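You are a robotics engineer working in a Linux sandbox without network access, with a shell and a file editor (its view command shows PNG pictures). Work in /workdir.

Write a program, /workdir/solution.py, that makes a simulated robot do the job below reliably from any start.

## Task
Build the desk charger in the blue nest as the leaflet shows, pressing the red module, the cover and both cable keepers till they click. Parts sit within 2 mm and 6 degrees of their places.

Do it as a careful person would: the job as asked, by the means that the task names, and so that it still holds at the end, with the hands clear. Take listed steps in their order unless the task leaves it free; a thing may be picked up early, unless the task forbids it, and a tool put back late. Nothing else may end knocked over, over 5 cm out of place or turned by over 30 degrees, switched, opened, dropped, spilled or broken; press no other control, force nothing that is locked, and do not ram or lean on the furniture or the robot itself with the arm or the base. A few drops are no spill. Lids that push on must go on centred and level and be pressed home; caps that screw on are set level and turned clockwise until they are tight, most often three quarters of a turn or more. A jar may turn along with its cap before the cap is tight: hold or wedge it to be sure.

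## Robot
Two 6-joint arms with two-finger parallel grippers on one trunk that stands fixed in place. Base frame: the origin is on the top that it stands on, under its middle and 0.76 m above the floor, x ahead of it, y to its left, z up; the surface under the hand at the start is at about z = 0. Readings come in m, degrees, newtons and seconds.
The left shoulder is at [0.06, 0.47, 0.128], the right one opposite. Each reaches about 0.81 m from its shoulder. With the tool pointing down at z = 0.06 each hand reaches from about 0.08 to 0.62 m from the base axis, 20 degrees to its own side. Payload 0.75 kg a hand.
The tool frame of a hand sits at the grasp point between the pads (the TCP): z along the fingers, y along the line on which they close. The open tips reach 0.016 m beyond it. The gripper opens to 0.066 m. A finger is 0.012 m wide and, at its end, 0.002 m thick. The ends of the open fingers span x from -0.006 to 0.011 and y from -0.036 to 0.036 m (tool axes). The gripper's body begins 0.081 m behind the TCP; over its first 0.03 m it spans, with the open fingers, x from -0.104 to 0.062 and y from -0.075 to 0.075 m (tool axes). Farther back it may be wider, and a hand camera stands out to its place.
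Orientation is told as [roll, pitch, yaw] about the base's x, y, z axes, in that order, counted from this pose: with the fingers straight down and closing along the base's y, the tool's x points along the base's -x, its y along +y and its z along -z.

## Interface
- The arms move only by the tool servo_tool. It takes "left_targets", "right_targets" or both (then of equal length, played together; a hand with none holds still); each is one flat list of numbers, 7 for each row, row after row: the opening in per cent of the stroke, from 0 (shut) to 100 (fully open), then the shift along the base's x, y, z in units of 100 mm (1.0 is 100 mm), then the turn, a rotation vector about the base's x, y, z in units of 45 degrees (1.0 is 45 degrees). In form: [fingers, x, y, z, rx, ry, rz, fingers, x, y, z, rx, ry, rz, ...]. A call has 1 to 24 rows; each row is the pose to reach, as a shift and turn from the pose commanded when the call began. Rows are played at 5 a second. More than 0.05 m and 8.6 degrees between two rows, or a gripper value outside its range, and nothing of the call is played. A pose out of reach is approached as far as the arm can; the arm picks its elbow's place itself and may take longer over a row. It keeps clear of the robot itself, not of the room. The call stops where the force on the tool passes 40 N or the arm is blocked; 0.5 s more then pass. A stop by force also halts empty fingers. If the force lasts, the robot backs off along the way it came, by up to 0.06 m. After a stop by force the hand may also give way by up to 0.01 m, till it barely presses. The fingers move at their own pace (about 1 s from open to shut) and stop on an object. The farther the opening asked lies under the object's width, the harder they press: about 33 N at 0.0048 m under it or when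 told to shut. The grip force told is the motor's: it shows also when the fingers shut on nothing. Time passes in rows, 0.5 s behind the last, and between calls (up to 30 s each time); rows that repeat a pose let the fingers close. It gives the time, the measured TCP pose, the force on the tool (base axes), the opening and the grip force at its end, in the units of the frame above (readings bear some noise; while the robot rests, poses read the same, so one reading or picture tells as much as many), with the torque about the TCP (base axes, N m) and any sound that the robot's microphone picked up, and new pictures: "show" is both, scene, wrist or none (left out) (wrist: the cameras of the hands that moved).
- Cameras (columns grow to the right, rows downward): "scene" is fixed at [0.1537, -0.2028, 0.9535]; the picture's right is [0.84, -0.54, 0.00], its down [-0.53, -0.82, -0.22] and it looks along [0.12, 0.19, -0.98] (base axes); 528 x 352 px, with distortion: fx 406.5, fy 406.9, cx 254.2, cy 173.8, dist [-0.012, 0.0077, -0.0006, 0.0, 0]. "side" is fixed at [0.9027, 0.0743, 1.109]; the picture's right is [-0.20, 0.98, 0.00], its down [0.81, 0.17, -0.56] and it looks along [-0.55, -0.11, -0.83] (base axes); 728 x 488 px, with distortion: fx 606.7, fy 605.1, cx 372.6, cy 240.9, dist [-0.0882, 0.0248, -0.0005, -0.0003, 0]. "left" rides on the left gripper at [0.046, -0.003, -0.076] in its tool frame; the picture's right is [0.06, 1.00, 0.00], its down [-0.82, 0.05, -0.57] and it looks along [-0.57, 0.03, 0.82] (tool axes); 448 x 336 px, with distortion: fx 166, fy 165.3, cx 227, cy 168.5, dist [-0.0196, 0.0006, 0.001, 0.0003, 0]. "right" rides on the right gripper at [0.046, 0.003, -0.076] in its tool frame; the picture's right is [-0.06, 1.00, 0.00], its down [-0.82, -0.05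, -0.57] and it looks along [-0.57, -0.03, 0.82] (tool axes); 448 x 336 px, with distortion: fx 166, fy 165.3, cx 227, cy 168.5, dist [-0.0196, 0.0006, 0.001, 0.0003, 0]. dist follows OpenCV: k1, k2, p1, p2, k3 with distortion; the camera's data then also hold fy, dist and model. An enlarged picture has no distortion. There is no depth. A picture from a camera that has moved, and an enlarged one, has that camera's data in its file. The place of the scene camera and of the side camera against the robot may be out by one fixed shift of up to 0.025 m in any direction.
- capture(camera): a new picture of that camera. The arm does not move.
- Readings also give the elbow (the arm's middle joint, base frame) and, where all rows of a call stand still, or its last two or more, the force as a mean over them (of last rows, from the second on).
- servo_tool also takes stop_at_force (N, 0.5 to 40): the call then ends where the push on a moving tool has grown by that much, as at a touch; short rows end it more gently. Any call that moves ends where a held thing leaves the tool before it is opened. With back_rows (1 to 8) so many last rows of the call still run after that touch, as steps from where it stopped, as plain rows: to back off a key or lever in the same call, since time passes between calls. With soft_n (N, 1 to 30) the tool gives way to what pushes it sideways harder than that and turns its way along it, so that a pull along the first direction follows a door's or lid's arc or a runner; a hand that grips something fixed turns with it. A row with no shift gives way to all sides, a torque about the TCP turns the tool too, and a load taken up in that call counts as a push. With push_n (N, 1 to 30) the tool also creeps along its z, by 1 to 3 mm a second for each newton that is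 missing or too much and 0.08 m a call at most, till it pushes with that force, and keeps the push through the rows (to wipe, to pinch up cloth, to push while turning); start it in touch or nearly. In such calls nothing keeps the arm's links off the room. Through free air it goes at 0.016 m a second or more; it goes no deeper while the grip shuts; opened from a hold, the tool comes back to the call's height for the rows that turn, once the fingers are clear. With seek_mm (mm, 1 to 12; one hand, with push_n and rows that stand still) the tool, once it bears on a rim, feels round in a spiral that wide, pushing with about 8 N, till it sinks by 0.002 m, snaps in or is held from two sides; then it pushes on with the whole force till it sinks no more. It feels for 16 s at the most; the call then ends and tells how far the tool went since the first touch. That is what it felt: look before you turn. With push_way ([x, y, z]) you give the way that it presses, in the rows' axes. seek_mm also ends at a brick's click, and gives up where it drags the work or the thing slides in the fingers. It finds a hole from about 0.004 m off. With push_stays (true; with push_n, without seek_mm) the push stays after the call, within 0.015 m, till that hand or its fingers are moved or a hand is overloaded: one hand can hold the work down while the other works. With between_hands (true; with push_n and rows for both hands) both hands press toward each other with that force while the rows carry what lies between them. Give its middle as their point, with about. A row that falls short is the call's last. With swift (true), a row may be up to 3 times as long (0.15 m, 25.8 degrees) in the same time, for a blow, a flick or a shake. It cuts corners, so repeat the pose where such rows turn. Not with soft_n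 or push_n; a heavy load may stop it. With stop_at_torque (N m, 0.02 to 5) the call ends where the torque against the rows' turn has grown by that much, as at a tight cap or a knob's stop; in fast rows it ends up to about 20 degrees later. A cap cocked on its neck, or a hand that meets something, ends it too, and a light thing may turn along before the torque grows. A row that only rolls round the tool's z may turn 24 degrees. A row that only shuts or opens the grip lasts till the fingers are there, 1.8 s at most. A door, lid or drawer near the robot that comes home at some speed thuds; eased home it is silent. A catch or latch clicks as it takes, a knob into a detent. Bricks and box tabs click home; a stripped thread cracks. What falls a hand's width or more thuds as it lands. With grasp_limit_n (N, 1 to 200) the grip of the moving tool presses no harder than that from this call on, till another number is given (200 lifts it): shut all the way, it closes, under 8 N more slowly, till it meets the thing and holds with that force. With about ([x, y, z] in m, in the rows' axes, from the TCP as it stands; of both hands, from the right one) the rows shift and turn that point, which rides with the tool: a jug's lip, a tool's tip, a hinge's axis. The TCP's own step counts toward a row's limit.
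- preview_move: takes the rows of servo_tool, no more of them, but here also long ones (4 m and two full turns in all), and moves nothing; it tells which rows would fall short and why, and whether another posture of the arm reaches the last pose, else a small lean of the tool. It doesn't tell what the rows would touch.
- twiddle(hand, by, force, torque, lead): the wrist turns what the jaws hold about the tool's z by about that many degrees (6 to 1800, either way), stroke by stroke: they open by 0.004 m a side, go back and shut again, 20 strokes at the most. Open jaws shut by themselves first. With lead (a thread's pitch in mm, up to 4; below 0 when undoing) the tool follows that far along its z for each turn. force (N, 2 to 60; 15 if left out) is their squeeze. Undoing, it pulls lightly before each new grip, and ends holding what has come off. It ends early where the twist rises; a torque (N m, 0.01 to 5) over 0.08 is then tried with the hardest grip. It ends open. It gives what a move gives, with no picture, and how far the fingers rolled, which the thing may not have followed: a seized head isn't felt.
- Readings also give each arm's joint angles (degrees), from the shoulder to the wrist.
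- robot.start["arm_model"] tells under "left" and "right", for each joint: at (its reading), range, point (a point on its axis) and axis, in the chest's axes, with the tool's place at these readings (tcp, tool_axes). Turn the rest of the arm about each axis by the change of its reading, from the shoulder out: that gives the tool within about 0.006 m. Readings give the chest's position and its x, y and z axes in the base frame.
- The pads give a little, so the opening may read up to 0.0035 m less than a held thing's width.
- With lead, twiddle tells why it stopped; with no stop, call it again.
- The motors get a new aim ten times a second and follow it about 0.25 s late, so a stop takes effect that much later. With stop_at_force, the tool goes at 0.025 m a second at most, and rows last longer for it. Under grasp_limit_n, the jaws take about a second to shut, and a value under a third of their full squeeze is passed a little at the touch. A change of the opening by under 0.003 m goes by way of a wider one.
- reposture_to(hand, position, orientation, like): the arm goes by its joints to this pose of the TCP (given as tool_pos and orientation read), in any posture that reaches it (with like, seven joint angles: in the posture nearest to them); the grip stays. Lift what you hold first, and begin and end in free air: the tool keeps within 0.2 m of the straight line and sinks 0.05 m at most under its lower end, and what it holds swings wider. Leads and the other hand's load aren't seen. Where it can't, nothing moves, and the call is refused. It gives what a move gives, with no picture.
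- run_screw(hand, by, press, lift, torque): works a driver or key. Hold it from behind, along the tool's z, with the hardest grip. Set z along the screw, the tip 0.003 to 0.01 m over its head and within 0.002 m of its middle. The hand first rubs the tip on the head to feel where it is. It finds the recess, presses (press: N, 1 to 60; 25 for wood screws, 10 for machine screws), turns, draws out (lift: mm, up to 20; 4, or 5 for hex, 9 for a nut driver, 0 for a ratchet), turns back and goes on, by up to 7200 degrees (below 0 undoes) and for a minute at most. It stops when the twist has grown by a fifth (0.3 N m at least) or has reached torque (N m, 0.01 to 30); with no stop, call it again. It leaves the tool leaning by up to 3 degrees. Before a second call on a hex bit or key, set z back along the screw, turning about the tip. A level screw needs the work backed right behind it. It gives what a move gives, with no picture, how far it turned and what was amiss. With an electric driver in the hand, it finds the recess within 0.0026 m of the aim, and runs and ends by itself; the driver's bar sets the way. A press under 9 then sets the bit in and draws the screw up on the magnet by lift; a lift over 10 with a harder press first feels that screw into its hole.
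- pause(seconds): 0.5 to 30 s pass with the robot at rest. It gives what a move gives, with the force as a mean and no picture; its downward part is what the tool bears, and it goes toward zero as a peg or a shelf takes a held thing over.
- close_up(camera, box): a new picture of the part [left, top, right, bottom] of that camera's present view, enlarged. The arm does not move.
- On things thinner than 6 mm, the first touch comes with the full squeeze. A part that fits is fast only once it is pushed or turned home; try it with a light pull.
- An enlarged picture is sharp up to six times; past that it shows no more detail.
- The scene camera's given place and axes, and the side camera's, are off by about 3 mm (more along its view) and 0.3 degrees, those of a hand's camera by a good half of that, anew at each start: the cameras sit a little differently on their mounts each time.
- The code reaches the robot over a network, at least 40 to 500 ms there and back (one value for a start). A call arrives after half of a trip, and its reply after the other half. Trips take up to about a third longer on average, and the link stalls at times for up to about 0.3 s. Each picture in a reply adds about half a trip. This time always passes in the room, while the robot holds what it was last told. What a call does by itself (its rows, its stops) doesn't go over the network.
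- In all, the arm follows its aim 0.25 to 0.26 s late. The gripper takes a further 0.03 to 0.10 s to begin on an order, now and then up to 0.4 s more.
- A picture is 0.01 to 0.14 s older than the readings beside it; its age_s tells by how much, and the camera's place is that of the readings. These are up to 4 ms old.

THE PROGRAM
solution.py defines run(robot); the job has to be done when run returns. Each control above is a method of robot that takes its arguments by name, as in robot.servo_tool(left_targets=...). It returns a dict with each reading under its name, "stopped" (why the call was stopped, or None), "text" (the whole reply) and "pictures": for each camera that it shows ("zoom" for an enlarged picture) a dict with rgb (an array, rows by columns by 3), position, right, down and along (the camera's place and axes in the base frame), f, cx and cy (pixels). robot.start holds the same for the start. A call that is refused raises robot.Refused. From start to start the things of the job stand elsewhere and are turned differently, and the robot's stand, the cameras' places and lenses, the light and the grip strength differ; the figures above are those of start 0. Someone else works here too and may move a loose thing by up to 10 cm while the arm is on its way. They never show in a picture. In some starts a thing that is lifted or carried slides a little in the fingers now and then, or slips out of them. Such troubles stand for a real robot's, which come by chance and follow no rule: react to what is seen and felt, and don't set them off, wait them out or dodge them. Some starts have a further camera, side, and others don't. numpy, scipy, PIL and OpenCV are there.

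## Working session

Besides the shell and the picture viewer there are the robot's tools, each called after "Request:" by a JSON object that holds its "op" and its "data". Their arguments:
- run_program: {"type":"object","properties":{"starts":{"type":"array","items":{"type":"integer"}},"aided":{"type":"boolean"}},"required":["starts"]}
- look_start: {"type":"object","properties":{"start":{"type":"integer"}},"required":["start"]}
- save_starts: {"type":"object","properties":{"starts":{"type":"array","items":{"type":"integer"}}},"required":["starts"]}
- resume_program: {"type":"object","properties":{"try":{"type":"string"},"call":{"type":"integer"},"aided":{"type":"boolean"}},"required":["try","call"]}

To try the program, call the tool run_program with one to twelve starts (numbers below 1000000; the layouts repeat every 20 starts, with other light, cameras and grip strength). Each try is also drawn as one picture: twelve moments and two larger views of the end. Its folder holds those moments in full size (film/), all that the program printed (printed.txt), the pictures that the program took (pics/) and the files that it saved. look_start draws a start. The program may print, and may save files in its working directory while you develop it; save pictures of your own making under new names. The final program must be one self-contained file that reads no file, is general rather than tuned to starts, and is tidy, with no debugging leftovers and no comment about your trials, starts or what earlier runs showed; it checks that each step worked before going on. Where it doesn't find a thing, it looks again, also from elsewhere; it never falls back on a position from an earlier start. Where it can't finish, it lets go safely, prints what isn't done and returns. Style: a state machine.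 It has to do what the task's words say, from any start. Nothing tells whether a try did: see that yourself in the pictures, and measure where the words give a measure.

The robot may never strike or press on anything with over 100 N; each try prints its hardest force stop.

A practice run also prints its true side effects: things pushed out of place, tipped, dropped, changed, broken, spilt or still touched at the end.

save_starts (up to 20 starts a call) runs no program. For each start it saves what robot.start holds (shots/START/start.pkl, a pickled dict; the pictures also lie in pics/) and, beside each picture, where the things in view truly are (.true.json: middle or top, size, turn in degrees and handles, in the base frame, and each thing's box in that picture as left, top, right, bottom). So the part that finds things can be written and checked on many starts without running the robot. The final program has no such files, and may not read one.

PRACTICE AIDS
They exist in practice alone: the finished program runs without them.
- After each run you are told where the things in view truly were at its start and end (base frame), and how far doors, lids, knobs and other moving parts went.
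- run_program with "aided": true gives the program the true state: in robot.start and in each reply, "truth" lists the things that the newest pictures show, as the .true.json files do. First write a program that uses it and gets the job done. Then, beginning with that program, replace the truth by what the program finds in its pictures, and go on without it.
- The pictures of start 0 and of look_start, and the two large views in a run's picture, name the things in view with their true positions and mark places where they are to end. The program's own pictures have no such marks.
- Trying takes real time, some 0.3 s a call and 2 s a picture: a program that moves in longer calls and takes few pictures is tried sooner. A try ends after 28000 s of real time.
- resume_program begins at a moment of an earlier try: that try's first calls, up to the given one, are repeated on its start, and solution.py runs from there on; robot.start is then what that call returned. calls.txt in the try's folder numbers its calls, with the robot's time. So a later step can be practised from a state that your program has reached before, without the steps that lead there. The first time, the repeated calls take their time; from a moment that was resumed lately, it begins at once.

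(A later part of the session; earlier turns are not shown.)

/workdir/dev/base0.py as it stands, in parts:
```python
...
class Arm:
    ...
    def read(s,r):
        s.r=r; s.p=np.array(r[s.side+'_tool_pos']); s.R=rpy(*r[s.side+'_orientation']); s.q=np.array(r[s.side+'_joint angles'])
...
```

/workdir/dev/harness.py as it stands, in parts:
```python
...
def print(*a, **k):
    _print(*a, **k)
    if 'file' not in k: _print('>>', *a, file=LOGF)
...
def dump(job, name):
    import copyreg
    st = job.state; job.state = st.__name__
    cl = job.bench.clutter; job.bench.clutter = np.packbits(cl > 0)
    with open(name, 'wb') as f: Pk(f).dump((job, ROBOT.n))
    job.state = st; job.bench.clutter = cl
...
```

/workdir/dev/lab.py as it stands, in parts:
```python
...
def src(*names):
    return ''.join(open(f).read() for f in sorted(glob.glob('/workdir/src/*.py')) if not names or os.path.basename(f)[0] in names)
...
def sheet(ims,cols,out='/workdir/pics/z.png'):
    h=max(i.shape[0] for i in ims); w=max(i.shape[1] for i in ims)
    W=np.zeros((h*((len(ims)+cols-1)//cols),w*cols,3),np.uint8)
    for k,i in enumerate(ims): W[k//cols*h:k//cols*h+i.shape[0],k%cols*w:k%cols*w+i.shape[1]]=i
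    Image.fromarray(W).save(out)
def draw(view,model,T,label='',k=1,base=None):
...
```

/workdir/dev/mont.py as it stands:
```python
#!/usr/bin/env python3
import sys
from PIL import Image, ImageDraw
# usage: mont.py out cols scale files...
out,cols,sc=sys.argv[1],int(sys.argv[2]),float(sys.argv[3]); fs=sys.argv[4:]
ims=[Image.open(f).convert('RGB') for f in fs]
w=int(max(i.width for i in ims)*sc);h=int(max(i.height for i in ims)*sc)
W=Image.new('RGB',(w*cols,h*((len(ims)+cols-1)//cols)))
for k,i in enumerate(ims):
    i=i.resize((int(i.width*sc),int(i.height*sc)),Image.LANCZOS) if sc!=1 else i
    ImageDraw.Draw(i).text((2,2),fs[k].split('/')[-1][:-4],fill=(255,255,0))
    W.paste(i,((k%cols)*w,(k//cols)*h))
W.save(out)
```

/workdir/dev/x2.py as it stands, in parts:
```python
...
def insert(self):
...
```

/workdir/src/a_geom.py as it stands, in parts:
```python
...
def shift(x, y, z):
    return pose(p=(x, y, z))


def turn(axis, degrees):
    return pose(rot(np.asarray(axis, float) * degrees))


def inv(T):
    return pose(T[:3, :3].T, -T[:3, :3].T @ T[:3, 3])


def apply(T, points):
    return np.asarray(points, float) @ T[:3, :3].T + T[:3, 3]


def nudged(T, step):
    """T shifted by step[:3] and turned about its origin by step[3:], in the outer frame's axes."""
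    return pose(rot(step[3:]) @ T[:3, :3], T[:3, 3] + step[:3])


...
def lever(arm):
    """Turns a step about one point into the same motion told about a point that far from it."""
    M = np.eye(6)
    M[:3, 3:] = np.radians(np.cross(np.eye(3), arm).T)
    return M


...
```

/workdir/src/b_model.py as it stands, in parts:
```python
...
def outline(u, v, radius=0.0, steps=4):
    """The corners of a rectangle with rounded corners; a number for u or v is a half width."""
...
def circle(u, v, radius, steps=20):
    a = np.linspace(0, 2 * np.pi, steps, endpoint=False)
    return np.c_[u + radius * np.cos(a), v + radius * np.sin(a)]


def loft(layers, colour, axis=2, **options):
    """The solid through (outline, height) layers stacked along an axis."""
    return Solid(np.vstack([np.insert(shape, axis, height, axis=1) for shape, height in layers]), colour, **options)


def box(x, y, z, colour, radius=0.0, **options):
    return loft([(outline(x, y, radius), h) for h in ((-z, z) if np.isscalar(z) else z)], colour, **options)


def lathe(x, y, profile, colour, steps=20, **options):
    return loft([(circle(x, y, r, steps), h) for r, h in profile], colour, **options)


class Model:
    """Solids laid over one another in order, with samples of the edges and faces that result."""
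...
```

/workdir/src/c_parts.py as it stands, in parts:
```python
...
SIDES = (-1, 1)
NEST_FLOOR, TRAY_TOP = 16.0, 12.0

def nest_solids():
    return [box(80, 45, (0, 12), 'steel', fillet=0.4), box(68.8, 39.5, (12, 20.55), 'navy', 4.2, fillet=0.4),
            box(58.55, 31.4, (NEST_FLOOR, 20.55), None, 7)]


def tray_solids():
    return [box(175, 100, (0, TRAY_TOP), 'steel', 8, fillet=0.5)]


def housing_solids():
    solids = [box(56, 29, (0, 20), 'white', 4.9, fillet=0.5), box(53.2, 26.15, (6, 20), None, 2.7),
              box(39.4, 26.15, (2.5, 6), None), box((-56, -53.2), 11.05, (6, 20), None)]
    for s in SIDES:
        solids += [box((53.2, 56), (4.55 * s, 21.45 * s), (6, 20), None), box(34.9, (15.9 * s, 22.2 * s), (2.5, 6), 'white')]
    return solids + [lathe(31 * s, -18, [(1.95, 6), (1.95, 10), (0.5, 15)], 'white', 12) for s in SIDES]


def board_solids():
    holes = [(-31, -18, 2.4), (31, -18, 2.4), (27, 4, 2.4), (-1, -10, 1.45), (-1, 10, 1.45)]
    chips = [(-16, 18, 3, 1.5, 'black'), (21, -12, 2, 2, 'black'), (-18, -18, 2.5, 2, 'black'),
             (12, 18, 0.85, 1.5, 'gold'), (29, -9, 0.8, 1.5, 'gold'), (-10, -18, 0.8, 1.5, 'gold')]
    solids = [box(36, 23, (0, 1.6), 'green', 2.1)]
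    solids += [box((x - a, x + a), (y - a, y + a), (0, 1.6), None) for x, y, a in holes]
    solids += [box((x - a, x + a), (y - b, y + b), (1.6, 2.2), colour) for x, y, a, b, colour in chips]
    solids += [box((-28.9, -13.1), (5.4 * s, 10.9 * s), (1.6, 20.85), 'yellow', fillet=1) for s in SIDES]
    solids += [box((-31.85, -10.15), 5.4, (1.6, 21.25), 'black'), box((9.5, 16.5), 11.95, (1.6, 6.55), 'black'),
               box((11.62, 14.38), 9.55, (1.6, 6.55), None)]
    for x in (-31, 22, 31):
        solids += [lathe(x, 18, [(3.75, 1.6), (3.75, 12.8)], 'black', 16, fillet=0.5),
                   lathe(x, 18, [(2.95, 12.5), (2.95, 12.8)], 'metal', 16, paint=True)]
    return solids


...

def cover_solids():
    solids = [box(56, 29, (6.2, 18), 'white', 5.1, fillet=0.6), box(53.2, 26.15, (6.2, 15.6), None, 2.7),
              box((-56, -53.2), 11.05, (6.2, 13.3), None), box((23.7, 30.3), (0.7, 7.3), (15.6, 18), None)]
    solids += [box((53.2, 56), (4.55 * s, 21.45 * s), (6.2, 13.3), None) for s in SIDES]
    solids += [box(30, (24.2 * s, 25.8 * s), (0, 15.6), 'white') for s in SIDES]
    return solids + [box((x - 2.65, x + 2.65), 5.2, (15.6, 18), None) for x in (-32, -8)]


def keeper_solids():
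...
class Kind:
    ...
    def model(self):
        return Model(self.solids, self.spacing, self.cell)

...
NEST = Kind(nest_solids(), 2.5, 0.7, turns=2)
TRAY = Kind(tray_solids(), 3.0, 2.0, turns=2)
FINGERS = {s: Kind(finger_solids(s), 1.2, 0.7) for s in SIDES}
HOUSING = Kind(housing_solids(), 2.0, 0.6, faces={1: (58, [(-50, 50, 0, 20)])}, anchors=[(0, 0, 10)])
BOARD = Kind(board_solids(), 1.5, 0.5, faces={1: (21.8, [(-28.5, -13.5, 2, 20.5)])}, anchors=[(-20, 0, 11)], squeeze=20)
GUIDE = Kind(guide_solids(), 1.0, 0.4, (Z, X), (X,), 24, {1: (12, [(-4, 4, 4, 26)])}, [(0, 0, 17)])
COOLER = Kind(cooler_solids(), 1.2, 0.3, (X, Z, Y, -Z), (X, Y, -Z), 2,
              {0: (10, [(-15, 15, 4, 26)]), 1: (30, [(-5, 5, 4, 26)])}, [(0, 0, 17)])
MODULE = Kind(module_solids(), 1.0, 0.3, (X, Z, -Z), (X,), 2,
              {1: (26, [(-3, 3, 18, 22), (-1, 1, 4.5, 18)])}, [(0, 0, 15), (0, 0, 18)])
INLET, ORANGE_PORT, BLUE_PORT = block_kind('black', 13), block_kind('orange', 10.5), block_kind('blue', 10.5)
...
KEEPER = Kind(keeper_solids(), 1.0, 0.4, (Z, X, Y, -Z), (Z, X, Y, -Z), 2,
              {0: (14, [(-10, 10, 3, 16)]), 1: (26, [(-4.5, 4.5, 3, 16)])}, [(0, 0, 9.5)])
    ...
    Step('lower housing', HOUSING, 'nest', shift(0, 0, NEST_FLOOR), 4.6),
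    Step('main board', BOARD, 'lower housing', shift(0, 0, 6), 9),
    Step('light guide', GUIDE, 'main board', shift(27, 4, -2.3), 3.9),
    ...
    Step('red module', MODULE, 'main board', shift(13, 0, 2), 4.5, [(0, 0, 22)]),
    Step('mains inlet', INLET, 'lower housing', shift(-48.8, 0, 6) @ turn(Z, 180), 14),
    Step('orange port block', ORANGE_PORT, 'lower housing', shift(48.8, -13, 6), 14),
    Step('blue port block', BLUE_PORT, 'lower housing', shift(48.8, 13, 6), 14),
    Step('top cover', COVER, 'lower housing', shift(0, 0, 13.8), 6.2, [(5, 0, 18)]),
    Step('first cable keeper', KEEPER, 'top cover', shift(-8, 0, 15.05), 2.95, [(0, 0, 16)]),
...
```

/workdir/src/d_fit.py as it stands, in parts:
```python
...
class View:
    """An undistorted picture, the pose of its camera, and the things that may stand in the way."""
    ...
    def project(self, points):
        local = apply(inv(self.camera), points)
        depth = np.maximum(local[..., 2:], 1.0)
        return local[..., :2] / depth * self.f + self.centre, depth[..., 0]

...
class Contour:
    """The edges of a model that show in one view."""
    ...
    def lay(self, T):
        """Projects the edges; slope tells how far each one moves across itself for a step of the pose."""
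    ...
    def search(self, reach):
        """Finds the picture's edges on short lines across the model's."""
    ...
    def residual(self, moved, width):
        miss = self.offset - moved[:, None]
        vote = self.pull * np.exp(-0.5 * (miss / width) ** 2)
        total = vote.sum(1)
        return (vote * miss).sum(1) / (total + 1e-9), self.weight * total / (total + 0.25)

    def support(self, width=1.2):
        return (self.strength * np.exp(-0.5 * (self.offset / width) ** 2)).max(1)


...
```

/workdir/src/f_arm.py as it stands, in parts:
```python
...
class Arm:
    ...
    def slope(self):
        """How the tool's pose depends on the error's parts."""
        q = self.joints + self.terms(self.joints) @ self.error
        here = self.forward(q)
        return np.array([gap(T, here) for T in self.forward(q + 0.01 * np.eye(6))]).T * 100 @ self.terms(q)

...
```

View /tmp/m.png

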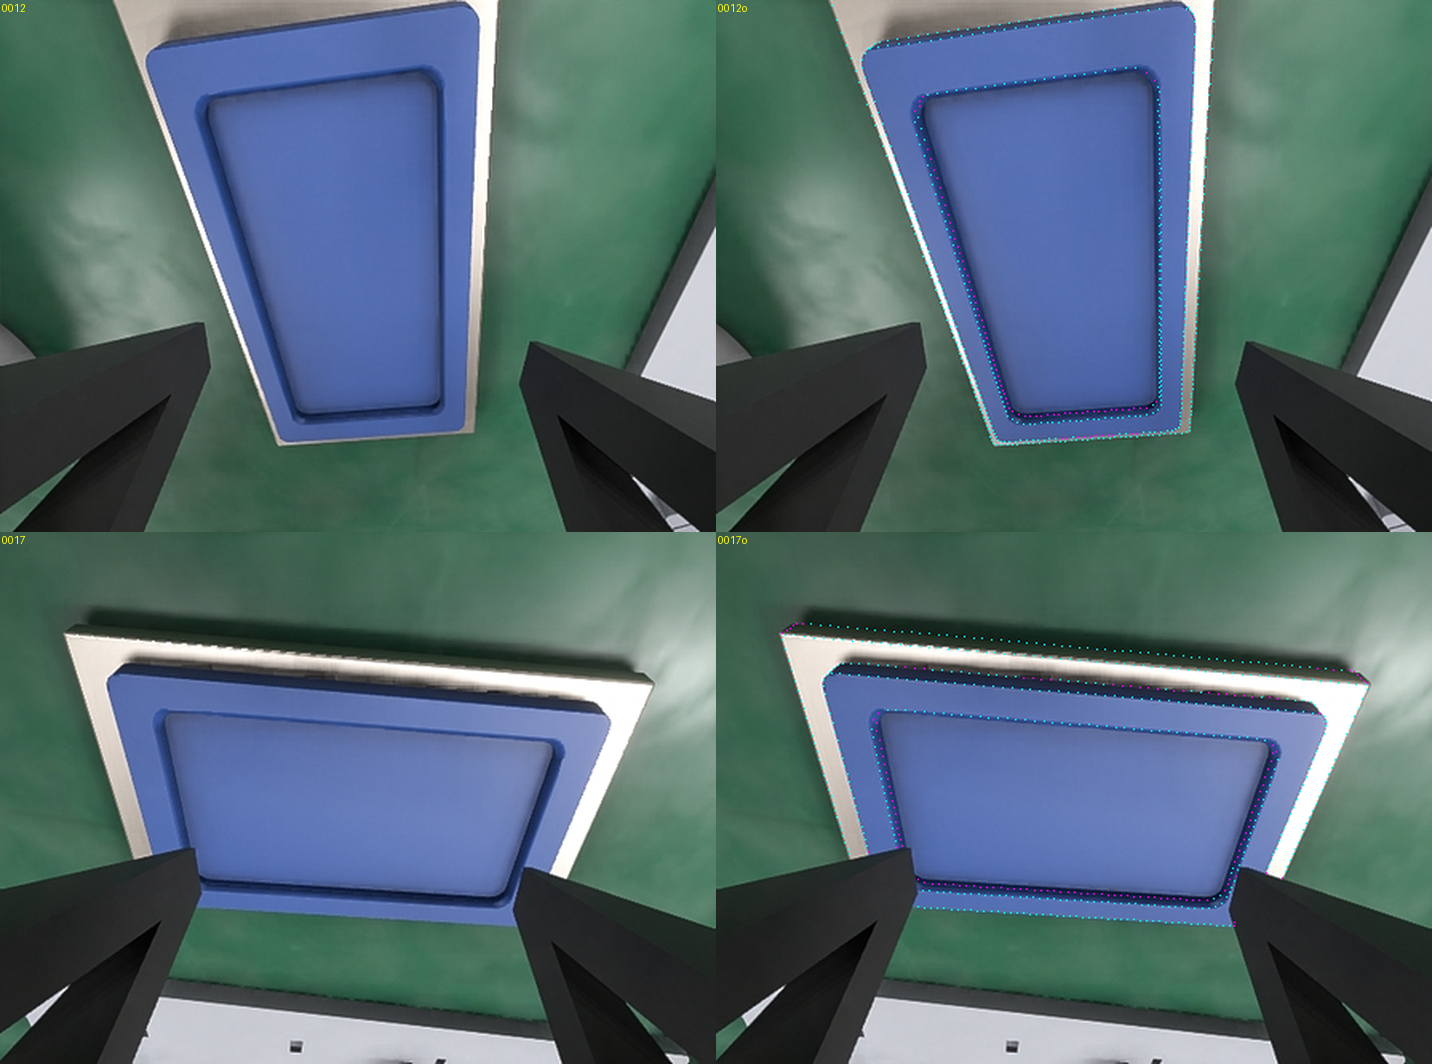

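```bash
cd /workdir; cat > dev/cad2.py <<'E'
class PP(dict):
    def __call__(s,k,v): return s.setdefault(k,v)
P=PP()
def nest_solids(p):
    top=p('n_top',21); fl=p('n_floor',16)
    return [box(80, 45, (0, p('n_h',12)), 'steel', fillet=0.4), box(p('n_x',68.8), p('n_y',39.5), (p('n_h',12), top), 'navy', p('n_r',4.2), fillet=0.4),
            loft([(outline(p('n_px',56.5), p('n_py',29.5), p('n_pr',5.4)), h) for h in (fl, top)], None),
            loft([(outline(p('n_px',0), p('n_py',0), p('n_pr',0)), p('n_cz',18.5)), (outline(p('n_cx',58.55), p('n_cy',31.4), p('n_cr',7)), top)], None)]
def housing_solids(p):
    top=p('h_top',20); ix,iy=p('h_ix',53.2),p('h_iy',26.15); led=p('h_ledge',6); fl=p('h_floor',2.5); sill=p('h_sill',6)
    solids = [box(p('h_x',56), p('h_y',29), (0, top), 'white', p('h_r',4.9), fillet=0.5), box(ix, iy, (led, top), None, p('h_ir',2.7)),
              box(p('h_wx',39.4), iy, (fl, led), None), box((-p('h_x',0), -ix), p('h_in',11.05), (led, top), None)]
    for s in SIDES:
        solids += [box((ix, p('h_x',0)), (p('h_p0',4.55) * s, p('h_p1',21.45) * s), (led, top), None), box(p('h_rx',34.9), (p('h_r0',15.9) * s, p('h_r1',22.2) * s), (fl, led), 'white')]
    return solids + [lathe(p('h_px',31) * s, p('h_py',-18), [(p('h_pr',1.95), led), (p('h_pr',0), p('h_pz',10)), (p('h_pt',0.5), p('h_ptz',15))], 'white', 12) for s in SIDES]
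def board_solids(p):
    t=p('b_t',1.6); a=p('b_hole',2.4); c=p('b_ch',1.45)
    holes = [(-p('b_hx',31), p('b_hy',-18), a), (p('b_hx',31), p('b_hy',-18), a), (p('b_gx',27), p('b_gy',4), a), (p('b_cx',-1), -p('b_cy',10), c), (p('b_cx',-1), p('b_cy',10), c)]
    chips = [(-16, 18, 3, 1.5, 'black'), (21, -12, 2, 2, 'black'), (-18, -18, 2.5, 2, 'black'),
             (12, 18, 0.85, 1.5, 'gold'), (29, -9, 0.8, 1.5, 'gold'), (-10, -18, 0.8, 1.5, 'gold')]
    solids = [box(p('b_x',36), p('b_y',23), (0, t), 'green', p('b_r',2.1))]
    solids += [box((x - a, x + a), (y - a, y + a), (0, t), None) for x, y, a in holes]
    solids += [box((x - a, x + a), (y - b, y + b), (t, p('b_chip',2.2)), colour) for x, y, a, b, colour in chips]
    y0=p('b_y0',5.4)
    solids += [box((p('b_yx0',-28.9), p('b_yx1',-13.1)), (y0 * s, p('b_y1',10.9) * s), (t, p('b_yz',20.85)), 'yellow', fillet=1) for s in SIDES]
    cz=p('b_cz',6.55)
    solids += [box((p('b_k0',-31.85), p('b_k1',-10.15)), y0, (t, p('b_kz',21.25)), 'black'), box((p('b_c0',9.5), p('b_c1',16.5)), p('b_cw',11.95), (t, cz), 'black'),
               box((p('b_s0',11.62), p('b_s1',14.38)), p('b_sw',9.55), (t, cz), None)]
    for x in (p('b_e0',-31), p('b_e1',22), p('b_e2',31)):
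        r,z=p('b_er',3.75),p('b_ez',12.8)
        solids += [lathe(x, p('b_ey',18), [(r, t), (r, z)], 'black', 16, fillet=0.5),
                   lathe(x, p('b_ey',18), [(p('b_em',2.95), z-.3), (p('b_em',2.95), z)], 'metal', 16, paint=True)]
    return solids
def guide_solids(p):
    r,a,b=p('g_r',6),p('g_z0',3.9),p('g_z1',26)
    return [lathe(0, 0, [(r, a), (r, b)], 'mint', 24, fillet=0.4), lathe(0, 0, [(p('g_t',0.65), 0), (p('g_p',1.85), p('g_pz',2.7)), (p('g_p',1.85), a)], 'mint', 12),
            lathe(0, 0, [(p('g_u',2.5), b), (p('g_u',2.5), p('g_uz',27.6)), (p('g_ut',0.85), p('g_top',32))], 'mint', 12)]
def cooler_solids(p):
    c,w,y,f,a,b=p('c_c',1.35),p('c_x',5),p('c_y',15),p('c_f',.73),p('c_z0',4),p('c_z1',26)
    fins = [box((c * s, w * s), (v - f, v + f), (a, b), 'metal') for s in SIDES for v in np.linspace(f-y, y-f, 7)]
    return [box(c, y, (a, b), 'metal')] + fins + [lathe(0, p('c_py',10) * s, [(p('c_t',0.2), 0), (p('c_p',1), p('c_pz',2.3)), (p('c_p',1), a)], 'metal', 10) for s in SIDES]
def module_solids(p):
    t,y,a,b=p('m_t',.8),p('m_y',13),p('m_z0',4.5),p('m_z1',18.1)
    return [box(p('m_x',2.95), p('m_ty',13), (b, p('m_top',22)), 'red', fillet=0.4), box(t, y, (a, b), 'red'), box(t, p('m_g',9.1), (0, a), 'gold')] + [
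        box((t * s, p('m_k',2.7) * s), p('m_ky',8), (p('m_k0',4.7), p('m_k1',16.8)), 'black') for s in SIDES]
def block_solids(p,colour,half):
    a,b,c,d,h=p('k_0',-9.05),p('k_1',3.92),p('k_2',7.7),p('k_3',9.05),p('k_h',21)
    return [box((a, b), half, (0, h), colour, fillet=0.3), box((b, c), half - p('k_g',2.37), (0, h), colour),
            box((c, d), half, (0, h), colour, fillet=0.3)] + [
        box((p('k_p0',-8.2), p('k_p1',-4.47)), (p('k_p2',3.17) * s, p('k_p3',4.95) * s), (h-.3, h), 'gold', paint=True) for s in SIDES]
def cover_solids(p):
    x,y,w,top,roof,ix,no=p('v_x',56),p('v_y',29),p('v_w',3),p('v_top',18),p('v_roof',15.6),p('v_ix',53.2),p('v_notch',10)
    solids = [box(x, y, (w, top), 'white', p('v_r',5.1), fillet=0.6), box(ix, 26.15, (w, roof), None, 2.7),
              box((-x, -ix), p('v_in',11.05), (w, no), None), box((p('v_g0',23.7), p('v_g1',30.3)), (p('v_g2',0.7), p('v_g3',7.3)), (roof, top), None)]
    solids += [box((ix, x), (p('v_p0',4.55) * s, p('v_p1',21.45) * s), (w, no), None) for s in SIDES]
    solids += [box(p('v_lx',30), (24.2 * s, p('v_ly',25.8) * s), (0, roof), 'white') for s in SIDES]
    return solids + [box((x - p('v_kx',2.65), x + p('v_kx',2.65)), p('v_ky',5.2), (roof, top), None) for x in (p('v_k0',-32), p('v_k1',-8))]
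def keeper_solids(p):
    x,a,top=p('e_x',7),p('e_z0',2.95),p('e_top',16)
    return [box(x, p('e_y',13), (a, top), 'grey', p('e_r',3.05), fillet=0.3), box(p('e_px',2.25), p('e_py',4.9), (0, a), 'grey', fillet=0.4),
            box(x, p('e_s',0.96), (12, top), None), loft([(circle(0, p('e_cz',12), p('e_cr',2.5), 14), u) for u in (-x, x)], None, axis=0)]
MAKE=dict(NEST=nest_solids,HOUSING=housing_solids,BOARD=board_solids,GUIDE=guide_solids,COOLER=cooler_solids,MODULE=module_solids,
 INLET=lambda p:block_solids(p,'black',p('k_i',13)),ORANGE_PORT=lambda p:block_solids(p,'orange',p('k_o',10.5)),BLUE_PORT=lambda p:block_solids(p,'blue',p('k_o',10.5)),COVER=cover_solids,KEEPER=keeper_solids)
def seats(p):
    H=shift(0,0,p('s_h',16)); B=H@shift(0,0,p('s_b',6)); C=H@shift(0,0,p('s_v',17))
    return dict(NEST=[np.eye(4)],HOUSING=[H],BOARD=[B],GUIDE=[B@shift(p('s_gx',27),p('s_gy',4),p('s_gz',-2.3))],COOLER=[B@shift(p('s_cx',-1),0,p('s_cz',-2.4))],MODULE=[B@shift(p('s_mx',13),0,p('s_mz',2))],
      INLET=[H@shift(-p('s_kx',48.8),0,p('s_kz',6))@turn(Z,180)],ORANGE_PORT=[H@shift(p('s_kx',48.8),-p('s_ky',13),p('s_kz',6))],BLUE_PORT=[H@shift(p('s_kx',48.8),p('s_ky',13),p('s_kz',6))],
      COVER=[C],KEEPER=[C@shift(p('v_k1',-8),0,p('s_ez',15.05)),C@shift(p('v_k0',-32),0,p('s_ez',15.05))])
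E
cat > dev/tune2.py <<'E'
import sys; sys.path.insert(0,'/workdir/dev')
from lab import *
exec(src())
K={k:v for k,v in globals().items() if isinstance(v,Kind)}
exec(open('/workdir/dev/cad2.py').read())
for f in MAKE.values(): f(P)
seats(P)
if os.path.exists('/workdir/dev/P.json'): P.update({k:v for k,v in json.load(open('/workdir/dev/P.json')).items() if k in P})
FIX={'h_x','h_y','v_x','v_y','b_x','b_y','c_y','m_ty','g_r','k_i','k_o','e_y','v_top','h_top','k_h','m_top','c_z1','g_top','e_top','k_3','b_t'}
def load(pats):
    data=[]
    for f in sorted(x for pat in pats for x in glob.glob('/workdir/runs/%s/v/*.pkl'%pat)):
        d=pickle.load(open(f,'rb')); d['file']=f
        fing=[(FINGERS[s].model,d['tool']@shift(0,s*d['width']/2,0)) for s in SIDES]
        th=[t for t in d['things'] if t[0]!='TRAY']; nest=th[0]; fitted=[t for t in th if t[3]]
        Tn=nest[1]
        H=[t for t in fitted if t[0]=='HOUSING']
        if H: Tn=H[0][1]@shift(0,0,-16)
        S=seats(P); members=[('NEST',0)]; others=[]
        for t in th[1:]:
            near=[i for i,U in enumerate(S[t[0]]) if np.linalg.norm((Tn@U-t[1])[:3,3])<5 and not t[2] and (H or t[0]=='HOUSING')]
            if near and (t[3] or t[0] in ('COVER',)): members.append((t[0],near[0]))
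            else: others.append(t)
        cam=inv(d['camera'])
        def visible(T,k):
            c=apply(cam,apply(T,K[k].model.middle)); return 0<c[2]<260 and (np.abs(c[:2]/c[2]*d['f']+d['centre']-(224,166))<(200,150)).all()
        nearothers=[t for t in others if np.linalg.norm(t[1][:3,3]-Tn[:3,3])<90]
        if visible(Tn@shift(0,0,15),'NEST') and not any(not t[2] for t in nearothers):
            data.append(dict(d=d,T=Tn,members=members,asm=True,block=fing+[(K[t[0]].model,t[1]) for t in nearothers]))
        for t in others:
            if visible(t[1],t[0]) and (t[2] or np.linalg.norm(t[1][:3,3]-Tn[:3,3])>70) and apply(cam,t[1][:3,3])[2]/d['f']*K[t[0]].model.size**-1<1/130:
                data.append(dict(d=d,T=t[1],members=[(t[0],None)],asm=False,held=t[2],block=fing+[(TRAY.model,d['things'][0][1])]))
    return data
def view_of(e):
    d=e['d']; return View(dict(rgb=np.array(Image.open(d['file'][:-4]+'.png')),f=d['f'],cx=d['centre'][0],cy=d['centre'][1]),d['camera'])
def step(data,w,damp=2.0,only=None):
    keys=[k for k in P if k not in FIX and (only is None or k[0] in only)]
    models={k:Model(f(P),K[k].spacing,K[k].cell) for k,f in MAKE.items()}
    def pts(k,Q):
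        S=MAKE[k](Q); o=models[k].origin; out=np.zeros((len(o),3))
        for s in range(len(S)):
            i=np.flatnonzero(o[:,0]==s); t=o[i,3:4]
            out[i]=S[s].points[o[i,1].astype(int)]*(1-t)+S[s].points[o[i,2].astype(int)]*t
        return out
    D={}
    for k in MAKE:
        used=PP(); MAKE[k](used); p0=pts(k,P); D[k]=np.zeros(p0.shape+(len(keys),),'f4')
        for j,key in enumerate(keys):
            if key in used: D[k][...,j]=(pts(k,PP({**P,key:P[key]+.01}))-p0)/.01
    S=seats(P); DS={(k,i):np.stack([(seats(PP({**P,key:P[key]+.01}))[k][i]-S[k][i])[:3,3]/.01 for key in keys],-1) for k in S for i in range(len(S[k]))}
    H=np.eye(len(keys))*damp; g=np.zeros(len(keys)); sup={}
    for e in data:
        if e.get('bad'): continue
        v=view_of(e); rel=[S[k][i] if e['asm'] else np.eye(4) for k,i in e['members']]
        for width in ((6,3.5,w) if 'seen' not in e else (w,)):
            T=e['T']; cs=[]
            for (k,i),U in zip(e['members'],rel):
                v.blockers=e['block']+[(models[k2],T@U2) for (k2,_),U2 in zip(e['members'],rel) if U2 is not U]
                c=Contour(v,models[k],T@U,600)
                if len(c.index)>5:
                    c.lay(T@U); c.search(int(3*width)+2); c.A=c.slope@lever((T@U)[:3,3]-T[:3,3]); c.k,c.i,c.U=k,i,U; cs.append(c)
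            if not cs: e['bad']=1; break
            st=np.zeros(6)
            for _ in range(4):
                I=.05*np.eye(6); F=np.zeros(6)
                for c in cs:
                    r,wt=c.residual(c.A@st,width); wt=wt*min(1,200/len(r)); I+=(c.A.T*wt)@c.A; F+=c.A.T@(wt*r)
                st+=np.linalg.solve(I,F)
            e['T']=nudged(T,st)
        if e.get('bad'): continue
        r,wt,A,B=[],[],[],[]
        for c in cs:
            a,b=c.residual(c.A@st,w); r.append(a); wt.append(b*min(1,200/len(a))); A.append(c.A)
            Bc=np.einsum('ni,nik->nk',c.slope[:,:3]@(T@c.U)[:3,:3],D[c.k][c.index])
            if e['asm']: Bc=Bc+c.slope[:,:3]@T[:3,:3]@DS[c.k,c.i]
            B.append(Bc); c.offset=c.offset-(c.A@st)[:,None]
        s=sum(c.support()@c.weight for c in cs)/sum(c.weight.sum() for c in cs); e['seen']=s
        if s<0.5: e['bad']=1; continue
        for c in cs: sup.setdefault(c.k,[]).append(c.support()@c.weight/c.weight.sum())
        r,wt,A,B=map(np.concatenate,(r,wt,A,B))
        AA=np.linalg.inv((A.T*wt)@A+1e-2*np.eye(6)); AB=(A.T*wt)@B
        H+=(B.T*wt)@B-AB.T@AA@AB; g+=B.T@(wt*r)-AB.T@AA@(A.T@(wt*r))
    st=np.clip(np.linalg.solve(H,g)*1.5,-.6,.6)
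    for k,x in zip(keys,st): P[k]=float(P[k]+x)
    sd=dict(zip(keys,np.sqrt(np.diag(np.linalg.inv(H)))*4))
    print('w',w,' '.join('%s:%d/%.2f'%(k[:4],len(v),np.mean(v)) for k,v in sup.items()),flush=True)
    return sd,models
if __name__=='__main__':
    data=load(sys.argv[1:]); print(len(data),sum(e['asm'] for e in data))
    for w in (2.5,2,1.5,1.2,1.0,1.0): sd,models=step(data,w,30)
    json.dump(P,open('/workdir/dev/P.json','w'))
    print(' '.join('%s=%.2f%s'%(k,v,'?' if sd.get(k,0)>.15 else '') for k,v in P.items() if k in sd))
    pickle.dump([(e['d']['file'],e['T'],e['members'],e['asm'],e.get('seen',0),e.get('held')) for e in data],open('/tmp/tuned.pkl','wb'))
E
export OMP_NUM_THREADS=1 OPENBLAS_NUM_THREADS=1; time python dev/tune2.py '01[4569]*'
```

```text
426 182
w 2.5 NEST:169/0.77 HOUS:150/0.68 COVE:50/0.76 BOAR:55/0.59 GUID:32/0.62 COOL:44/0.68 MODU:23/0.59 KEEP:2/0.65 INLE:11/0.63 ORAN:7/0.72 BLUE:6/0.65
w 2 NEST:168/0.78 HOUS:149/0.70 COVE:50/0.77 BOAR:54/0.61 GUID:32/0.62 COOL:44/0.68 MODU:23/0.62 KEEP:2/0.65 INLE:10/0.64 ORAN:7/0.73 BLUE:6/0.64
w 1.5 NEST:168/0.81 HOUS:149/0.71 COVE:50/0.80 BOAR:54/0.63 GUID:32/0.64 COOL:44/0.70 MODU:23/0.62 KEEP:2/0.71 INLE:10/0.66 ORAN:7/0.74 BLUE:6/0.67
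w 1.2 NEST:160/0.84 HOUS:141/0.73 COVE:42/0.63 BOAR:54/0.64 GUID:32/0.65 COOL:44/0.72 MODU:23/0.63 KEEP:2/0.68 INLE:10/0.67 ORAN:7/0.76 BLUE:6/0.69Traceback (most recent call last):
  File "/workdir/dev/tune2.py", line 90, in <module>
    for w in (2.5,2,1.5,1.2,1.0,1.0): sd,models=step(data,w,30)
                                                ~~~~^^^^^^^^^^^
  File "/workdir/dev/tune2.py", line 38, in step
    models={k:Model(f(P),K[k].spacing,K[k].cell) for k,f in MAKE.items()}
              ~~~~~^^^^^^^^^^^^^^^^^^^^^^^^^^^^^
  File "<string>", line 162, in __init__
  File "<string>", line 112, in prepare
  File "scipy/spatial/_qhull.pyx", line 2492, in scipy.spatial._qhull.ConvexHull.__init__
  File "scipy/spatial/_qhull.pyx", line 356, in scipy.spatial._qhull._Qhull.__init__
scipy.spatial._qhull.QhullError: QH6154 Qhull precision error: Initial simplex is flat (facet 1 is coplanar with the interior point)

While executing:  | qhull i Qt
Options selected for Qhull 2020.2.r 2020/08/31:
  run-id 1827187110  incidence  Qtriangulate  _pre-merge  _zero-centrum
  _max-width 6.5  Error-roundoff 4.2e-14  _one-merge 3e-13
  _near-inside 1.5e-12  Visible-distance 8.4e-14  U-max-coplanar 8.4e-14
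  Width-outside 1.7e-13  _wide-facet 5.1e-13  _maxoutside 3.4e-13

The input to qhull appears to be less than 3 dimensional, or a
computation has overflowed.

Qhull could not construct a clearly convex simplex from points:
- p4(v4):    30   7.3    18
- p2(v3):    24  0.77    18
- p0(v2):    30   7.3    18
- p1(v1):    24   7.3    18

The center point is coplanar with a facet, or a vertex is coplanar
with a neighboring facet.  The maximum round off error for
computing distances is 4.2e-14.  The center point, facets and distances
to the center point are as follows:

center point    27.18    5.663       18

facet p2 p0 p1 distance= -3.6e-15
facet p4 p0 p1 distance= -1.6
facet p4 p2 p1 distance= -3.6e-15
facet p4 p2 p0 distance= -1.1

These points either have a maximum or minimum x-coordinate, or
they maximize the determinant for k coordinates.  Trial points
are first selected from points that maximize a coordinate.

The min and max coordinates for each dimension are:
  0:     23.95     30.41  difference= 6.455
  1:     0.767     7.295  difference= 6.528
  2:        18        18  difference= 3.553e-15

If the input should be full dimensional, you have several options that
may determine an initial simplex:
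  - use 'QJ'  to joggle the input and make it full dimensional
  - use 'QbB' to scale the points to the unit cube
  - use 'QR0' to randomly rotate the input for different maximum points
  - use 'Qs'  to search all points for the initial simplex
  - use 'En'  to specify a maximum roundoff error less than 4.2e-14.
  - trace execution with 'T3' to see the determinant for each point.

If the input is lower dimensional:
  - use 'QJ' to joggle the input and make it full dimensional
  - use 'Qbk:0Bk:0' to delete coordinate k from the input.  You should
    pick the coordinate with the least range.  The hull will have the
    correct topology.
  - determine the flat containing the points, rotate the points
    into a coordinate plane, and delete the other coordinates.
  - add one or more points to make the input full dimensional.


real	0m32.304s
user	0m31.641s
sys	0m0.400s
```

```bash
cd /workdir; sed -i "s/^FIX={/FIX={'v_roof',/" dev/tune2.py; export OMP_NUM_THREADS=1 OPENBLAS_NUM_THREADS=1; time python dev/tune2.py '01[4569]*' 2>&1 | tail -12
```

```text
426 182
w 2.5 NEST:169/0.77 HOUS:150/0.68 COVE:50/0.76 BOAR:55/0.59 GUID:32/0.62 COOL:44/0.68 MODU:23/0.59 KEEP:2/0.65 INLE:11/0.63 ORAN:7/0.72 BLUE:6/0.65
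w 2 NEST:168/0.78 HOUS:149/0.70 COVE:50/0.77 BOAR:54/0.61 GUID:32/0.62 COOL:44/0.68 MODU:23/0.62 KEEP:2/0.65 INLE:10/0.64 ORAN:7/0.73 BLUE:6/0.65
w 1.5 NEST:168/0.81 HOUS:149/0.71 COVE:50/0.79 BOAR:54/0.63 GUID:32/0.64 COOL:44/0.70 MODU:23/0.62 KEEP:2/0.71 INLE:10/0.66 ORAN:7/0.74 BLUE:6/0.67
w 1.2 NEST:168/0.84 HOUS:149/0.71 COVE:50/0.80 BOAR:54/0.64 GUID:32/0.65 COOL:44/0.72 MODU:23/0.63 KEEP:2/0.68 INLE:10/0.67 ORAN:7/0.76 BLUE:6/0.68
w 1.0 NEST:168/0.84 HOUS:149/0.72 COVE:50/0.81 BOAR:54/0.64 GUID:32/0.65 COOL:44/0.72 MODU:23/0.64 KEEP:1/0.74 INLE:10/0.68 ORAN:7/0.76 BLUE:6/0.72
w 1.0 NEST:168/0.85 HOUS:149/0.73 COVE:50/0.81 BOAR:54/0.65 GUID:32/0.65 COOL:44/0.72 MODU:23/0.64 KEEP:1/0.74 INLE:10/0.68 ORAN:7/0.76 BLUE:6/0.70
n_top=21.41 n_floor=16.53? n_h=12.73? n_x=68.44 n_y=39.37 n_r=4.12? n_px=56.59 n_py=29.48 n_pr=4.95? n_cz=17.93? n_cx=58.17 n_cy=31.20 n_cr=4.79? h_ix=53.11 h_iy=26.11 h_ledge=6.22 h_floor=3.22 h_sill=6.00? h_r=4.63? h_ir=2.24? h_wx=39.27 h_in=11.05 h_p0=4.56 h_p1=21.58 h_rx=34.83 h_r0=15.84 h_r1=22.28 h_px=31.16 h_py=-18.06 h_pr=1.97 h_pz=10.89? h_pt=0.57 h_ptz=14.81? b_hole=2.39 b_ch=1.50 b_hx=30.99 b_hy=-17.90 b_gx=26.89? b_gy=4.09? b_cx=-1.09 b_cy=9.96 b_r=2.27? b_chip=2.17? b_y0=5.43 b_yx0=-28.74 b_yx1=-13.06 b_y1=10.88 b_yz=20.74? b_cz=6.50 b_k0=-31.74 b_k1=-10.14 b_kz=21.23? b_c0=9.46 b_c1=16.44 b_cw=11.97 b_s0=11.63 b_s1=14.41 b_sw=9.67 b_e0=-31.05 b_e1=21.89 b_e2=30.93 b_er=3.20 b_ez=12.50? b_ey=18.08 b_em=3.04 g_z0=4.30? g_z1=26.16? g_t=0.65? g_p=1.85? g_pz=2.70? g_u=2.44 g_uz=28.09? g_ut=0.88 c_c=1.36 c_x=4.97 c_f=0.73 c_z0=4.17 c_py=10.09 c_t=0.43? c_p=0.50 c_pz=2.43? m_t=0.16 m_y=13.12 m_z0=4.64 m_z1=18.09 m_x=2.97 m_g=9.08 m_k=2.48 m_ky=8.01 m_k0=4.74 m_k1=16.66 k_0=-8.98 k_1=3.98 k_2=7.74 k_g=2.41 k_p0=-8.22 k_p1=-4.34 k_p2=3.13 k_p3=4.95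 v_w=-0.03? v_ix=53.90? v_notch=11.25? v_r=4.90? v_in=10.79? v_g0=23.81? v_g1=30.50? v_g2=0.65? v_g3=7.32 v_p0=4.73? v_p1=21.34? v_lx=30.00? v_ly=25.80? v_k0=-31.90 v_k1=-7.87 v_kx=2.70 v_ky=5.25 e_x=7.00? e_z0=2.21? e_r=3.19? e_px=2.25? e_py=4.90? e_s=0.95? e_cz=12.57? e_cr=2.50? s_h=16.54 s_b=6.92 s_v=18.02? s_gx=26.94 s_gy=3.89 s_gz=-2.29? s_cx=-0.71 s_cz=-2.05? s_mx=13.00 s_mz=1.71? s_kx=48.41 s_kz=7.25? s_ky=13.58 s_ez=15.05?
real	0m44.285s
user	0m43.989s
sys	0m0.268s
```

```bash
cd /workdir; python dev/mont.py /tmp/m.png 3 1 runs/007_start*/top_cover9_*.png; ls runs/007_start*/top_cover9_*.png | wc -l
```

```text
12
```

View /tmp/m.png

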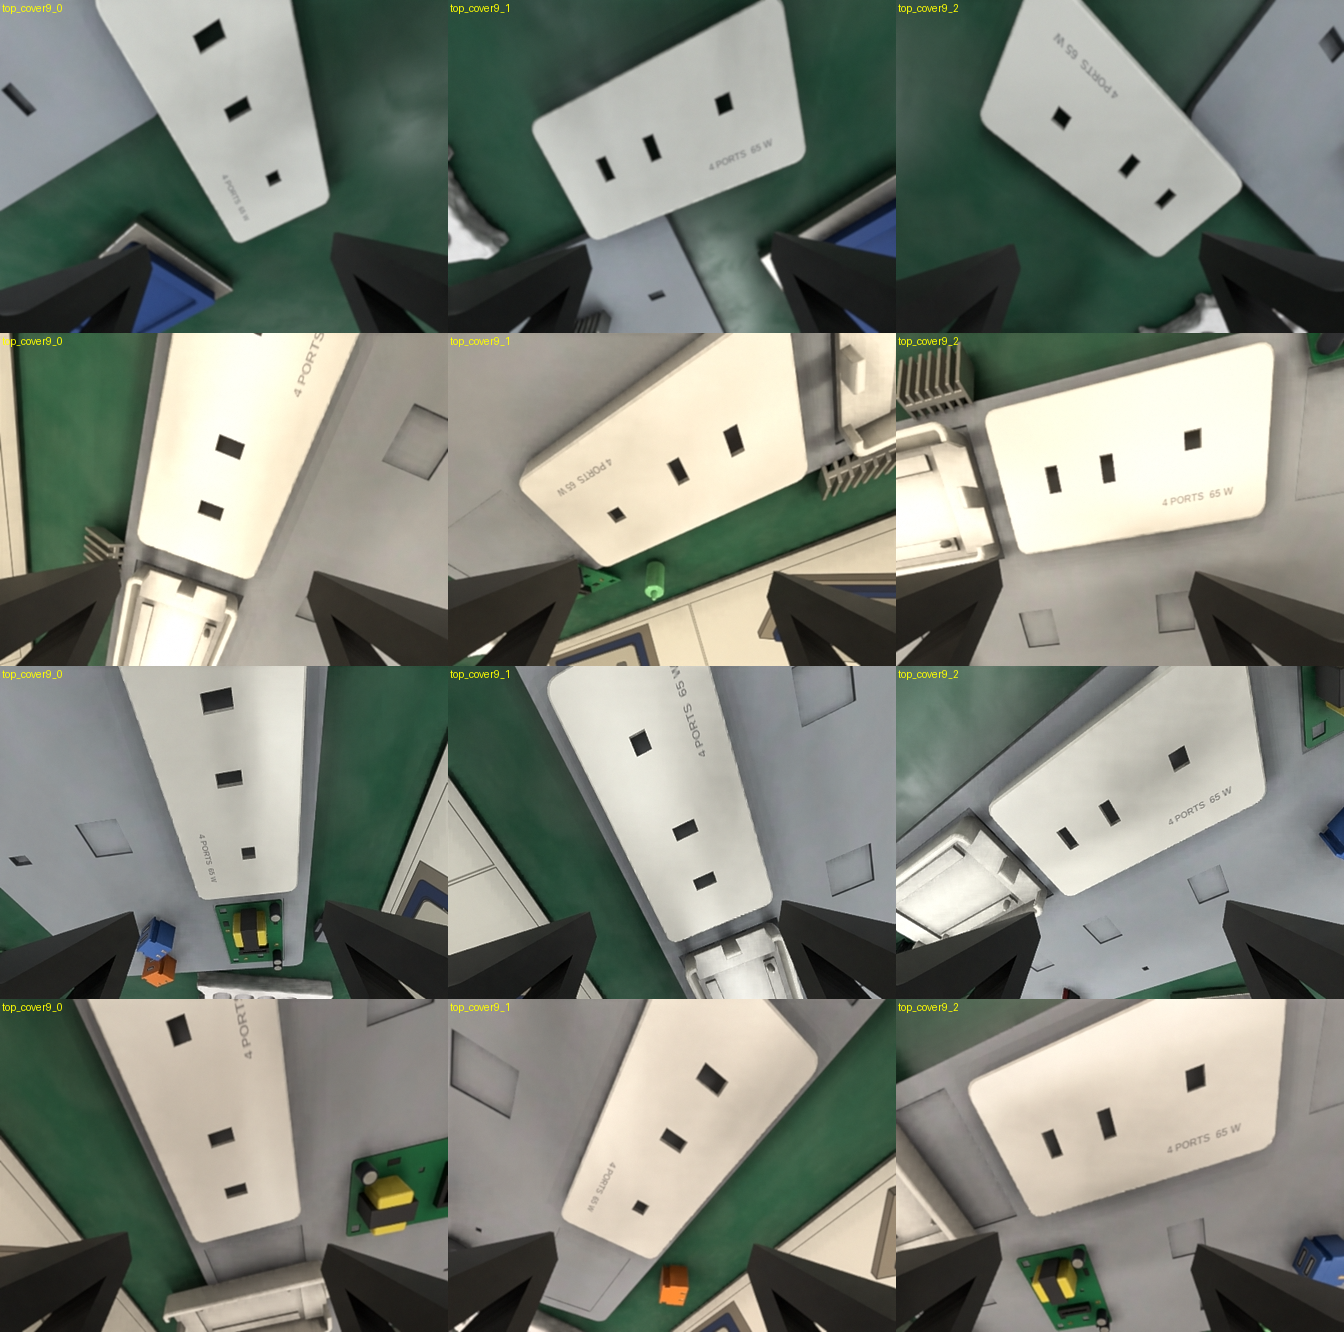

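```bash
cd /workdir; python - <<'E'
p='src/c_parts.py'; s=open(p).read()
def rep(a,b):
    global s
    assert a in s,a
    s=s.replace(a,b)
i=s.index('def nest_solids'); j=s.index('def tray_solids')
s=s[:i]+'''def nest_solids():
    pocket = outline(56.6, 29.5, 4.9)
    return [box(80, 45, (0, 12.3), 'steel', fillet=0.4), box(68.45, 39.35, (12.3, 21), 'navy', 4.1, fillet=0.4),
            loft([(pocket, NEST_FLOOR), (pocket, 21)], None), loft([(pocket, 17.6), (outline(58.2, 31.2, 4.9), 21)], None)]


'''+s[j:]
i=s.index('def housing_solids'); j=s.index('def board_solids')
s=s[:i]+'''def housing_solids():
    solids = [box(56, 29, (0, 20), 'white', 4.65, fillet=0.5), box(53.1, 26.1, (6.3, 20), None, 2.3),
              box(39.3, 26.1, (3.2, 6.3), None), box((-56, -53.1), 11.05, (6.3, 20), None)]
    for s in SIDES:
        solids += [box((53.1, 56), (4.55 * s, 21.55 * s), (6.3, 20), None), box(34.85, (15.85 * s, 22.25 * s), (3.2, 6.3), 'white')]
    return solids + [lathe(31.1 * s, -18, [(1.95, 6.3), (1.95, 10.9), (0.55, 14.8)], 'white', 12) for s in SIDES]


'''+s[j:]
rep("[(3.75, 1.6), (3.75, 12.8)]","[(3.3, 1.6), (3.3, 12.5)]")
rep("[(2.95, 12.5), (2.95, 12.8)]","[(2.9, 12.2), (2.9, 12.5)]")
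i=s.index('def cover_solids'); j=s.index('def keeper_solids')
s=s[:i]+'''def cover_solids():
    solids = [box(56, 29, (0, 18), 'white', 4.9, fillet=0.6), box(53.6, 26.6, (0, 16), None, 2.7),
              box((-56, -53.6), 10.9, (0, 11), None), box((23.7, 30.4), (0.65, 7.35), (16, 18), None)]
    solids += [box((53.6, 56), (4.6 * s, 21.4 * s), (0, 11), None) for s in SIDES]
    return solids + [box((x - 2.7, x + 2.7), 5.25, (16, 18), None) for x in (-32, -8)]


'''+s[j:]
rep("COVER, 'lower housing', shift(0, 0, 13.8), 6.2","COVER, 'lower housing', shift(0, 0, 17.8), 2.6")
rep("BOARD, 'lower housing', shift(0, 0, 6), 9","BOARD, 'lower housing', shift(0, 0, 6.7), 8.3")
rep("shift(-48.8, 0, 6) @ turn(Z, 180), 14","shift(-48.6, 0, 6.8) @ turn(Z, 180), 13.2")
rep("shift(48.8, -13, 6), 14","shift(48.6, -13.1, 6.8), 13.2")
rep("shift(48.8, 13, 6), 14","shift(48.6, 13.1, 6.8), 13.2")
open(p,'w').write(s)
E
cat > /tmp/ov.py <<'E'
import sys; sys.path.insert(0,'/workdir/dev')
from lab import *
exec(src())
K={k:v for k,v in globals().items() if isinstance(v,Kind)}
ims=[]
for f,T,mem,asm,s,held in pickle.load(open('/tmp/tuned.pkl','rb')):
    if mem[0][0]==sys.argv[1] and s>0:
        d=pickle.load(open(f,'rb')); v=View(dict(rgb=np.array(Image.open(f[:-4]+'.png')),f=d['f'],cx=d['centre'][0],cy=d['centre'][1]),d['camera'])
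        v.blockers=[(FINGERS[s].model,d['tool']@shift(0,s*d['width']/2,0)) for s in SIDES]
        m=K[sys.argv[1]].model; c=v.project(apply(T,m.middle))[0]; r=int(0.55*m.size*v.f/v.project(apply(T,m.middle))[1])
        im=draw(v,m,T,k=2); x,y=(c*2).astype(int); im=np.pad(im,((400,400),(400,400),(0,0)))[y+400-2*r:y+400+2*r,x+400-2*r:x+400+2*r]
        im=cv2.resize(im,(330,330),interpolation=cv2.INTER_AREA); cv2.putText(im,f[14:24]+f[-8:-4]+' %.2f'%s,(3,12),0,.4,(255,255,0)); ims.append(im)
sheet(ims[:12],4,'/tmp/m.png')
E
python /tmp/ov.py MODULE
```

```text
(no output)
```

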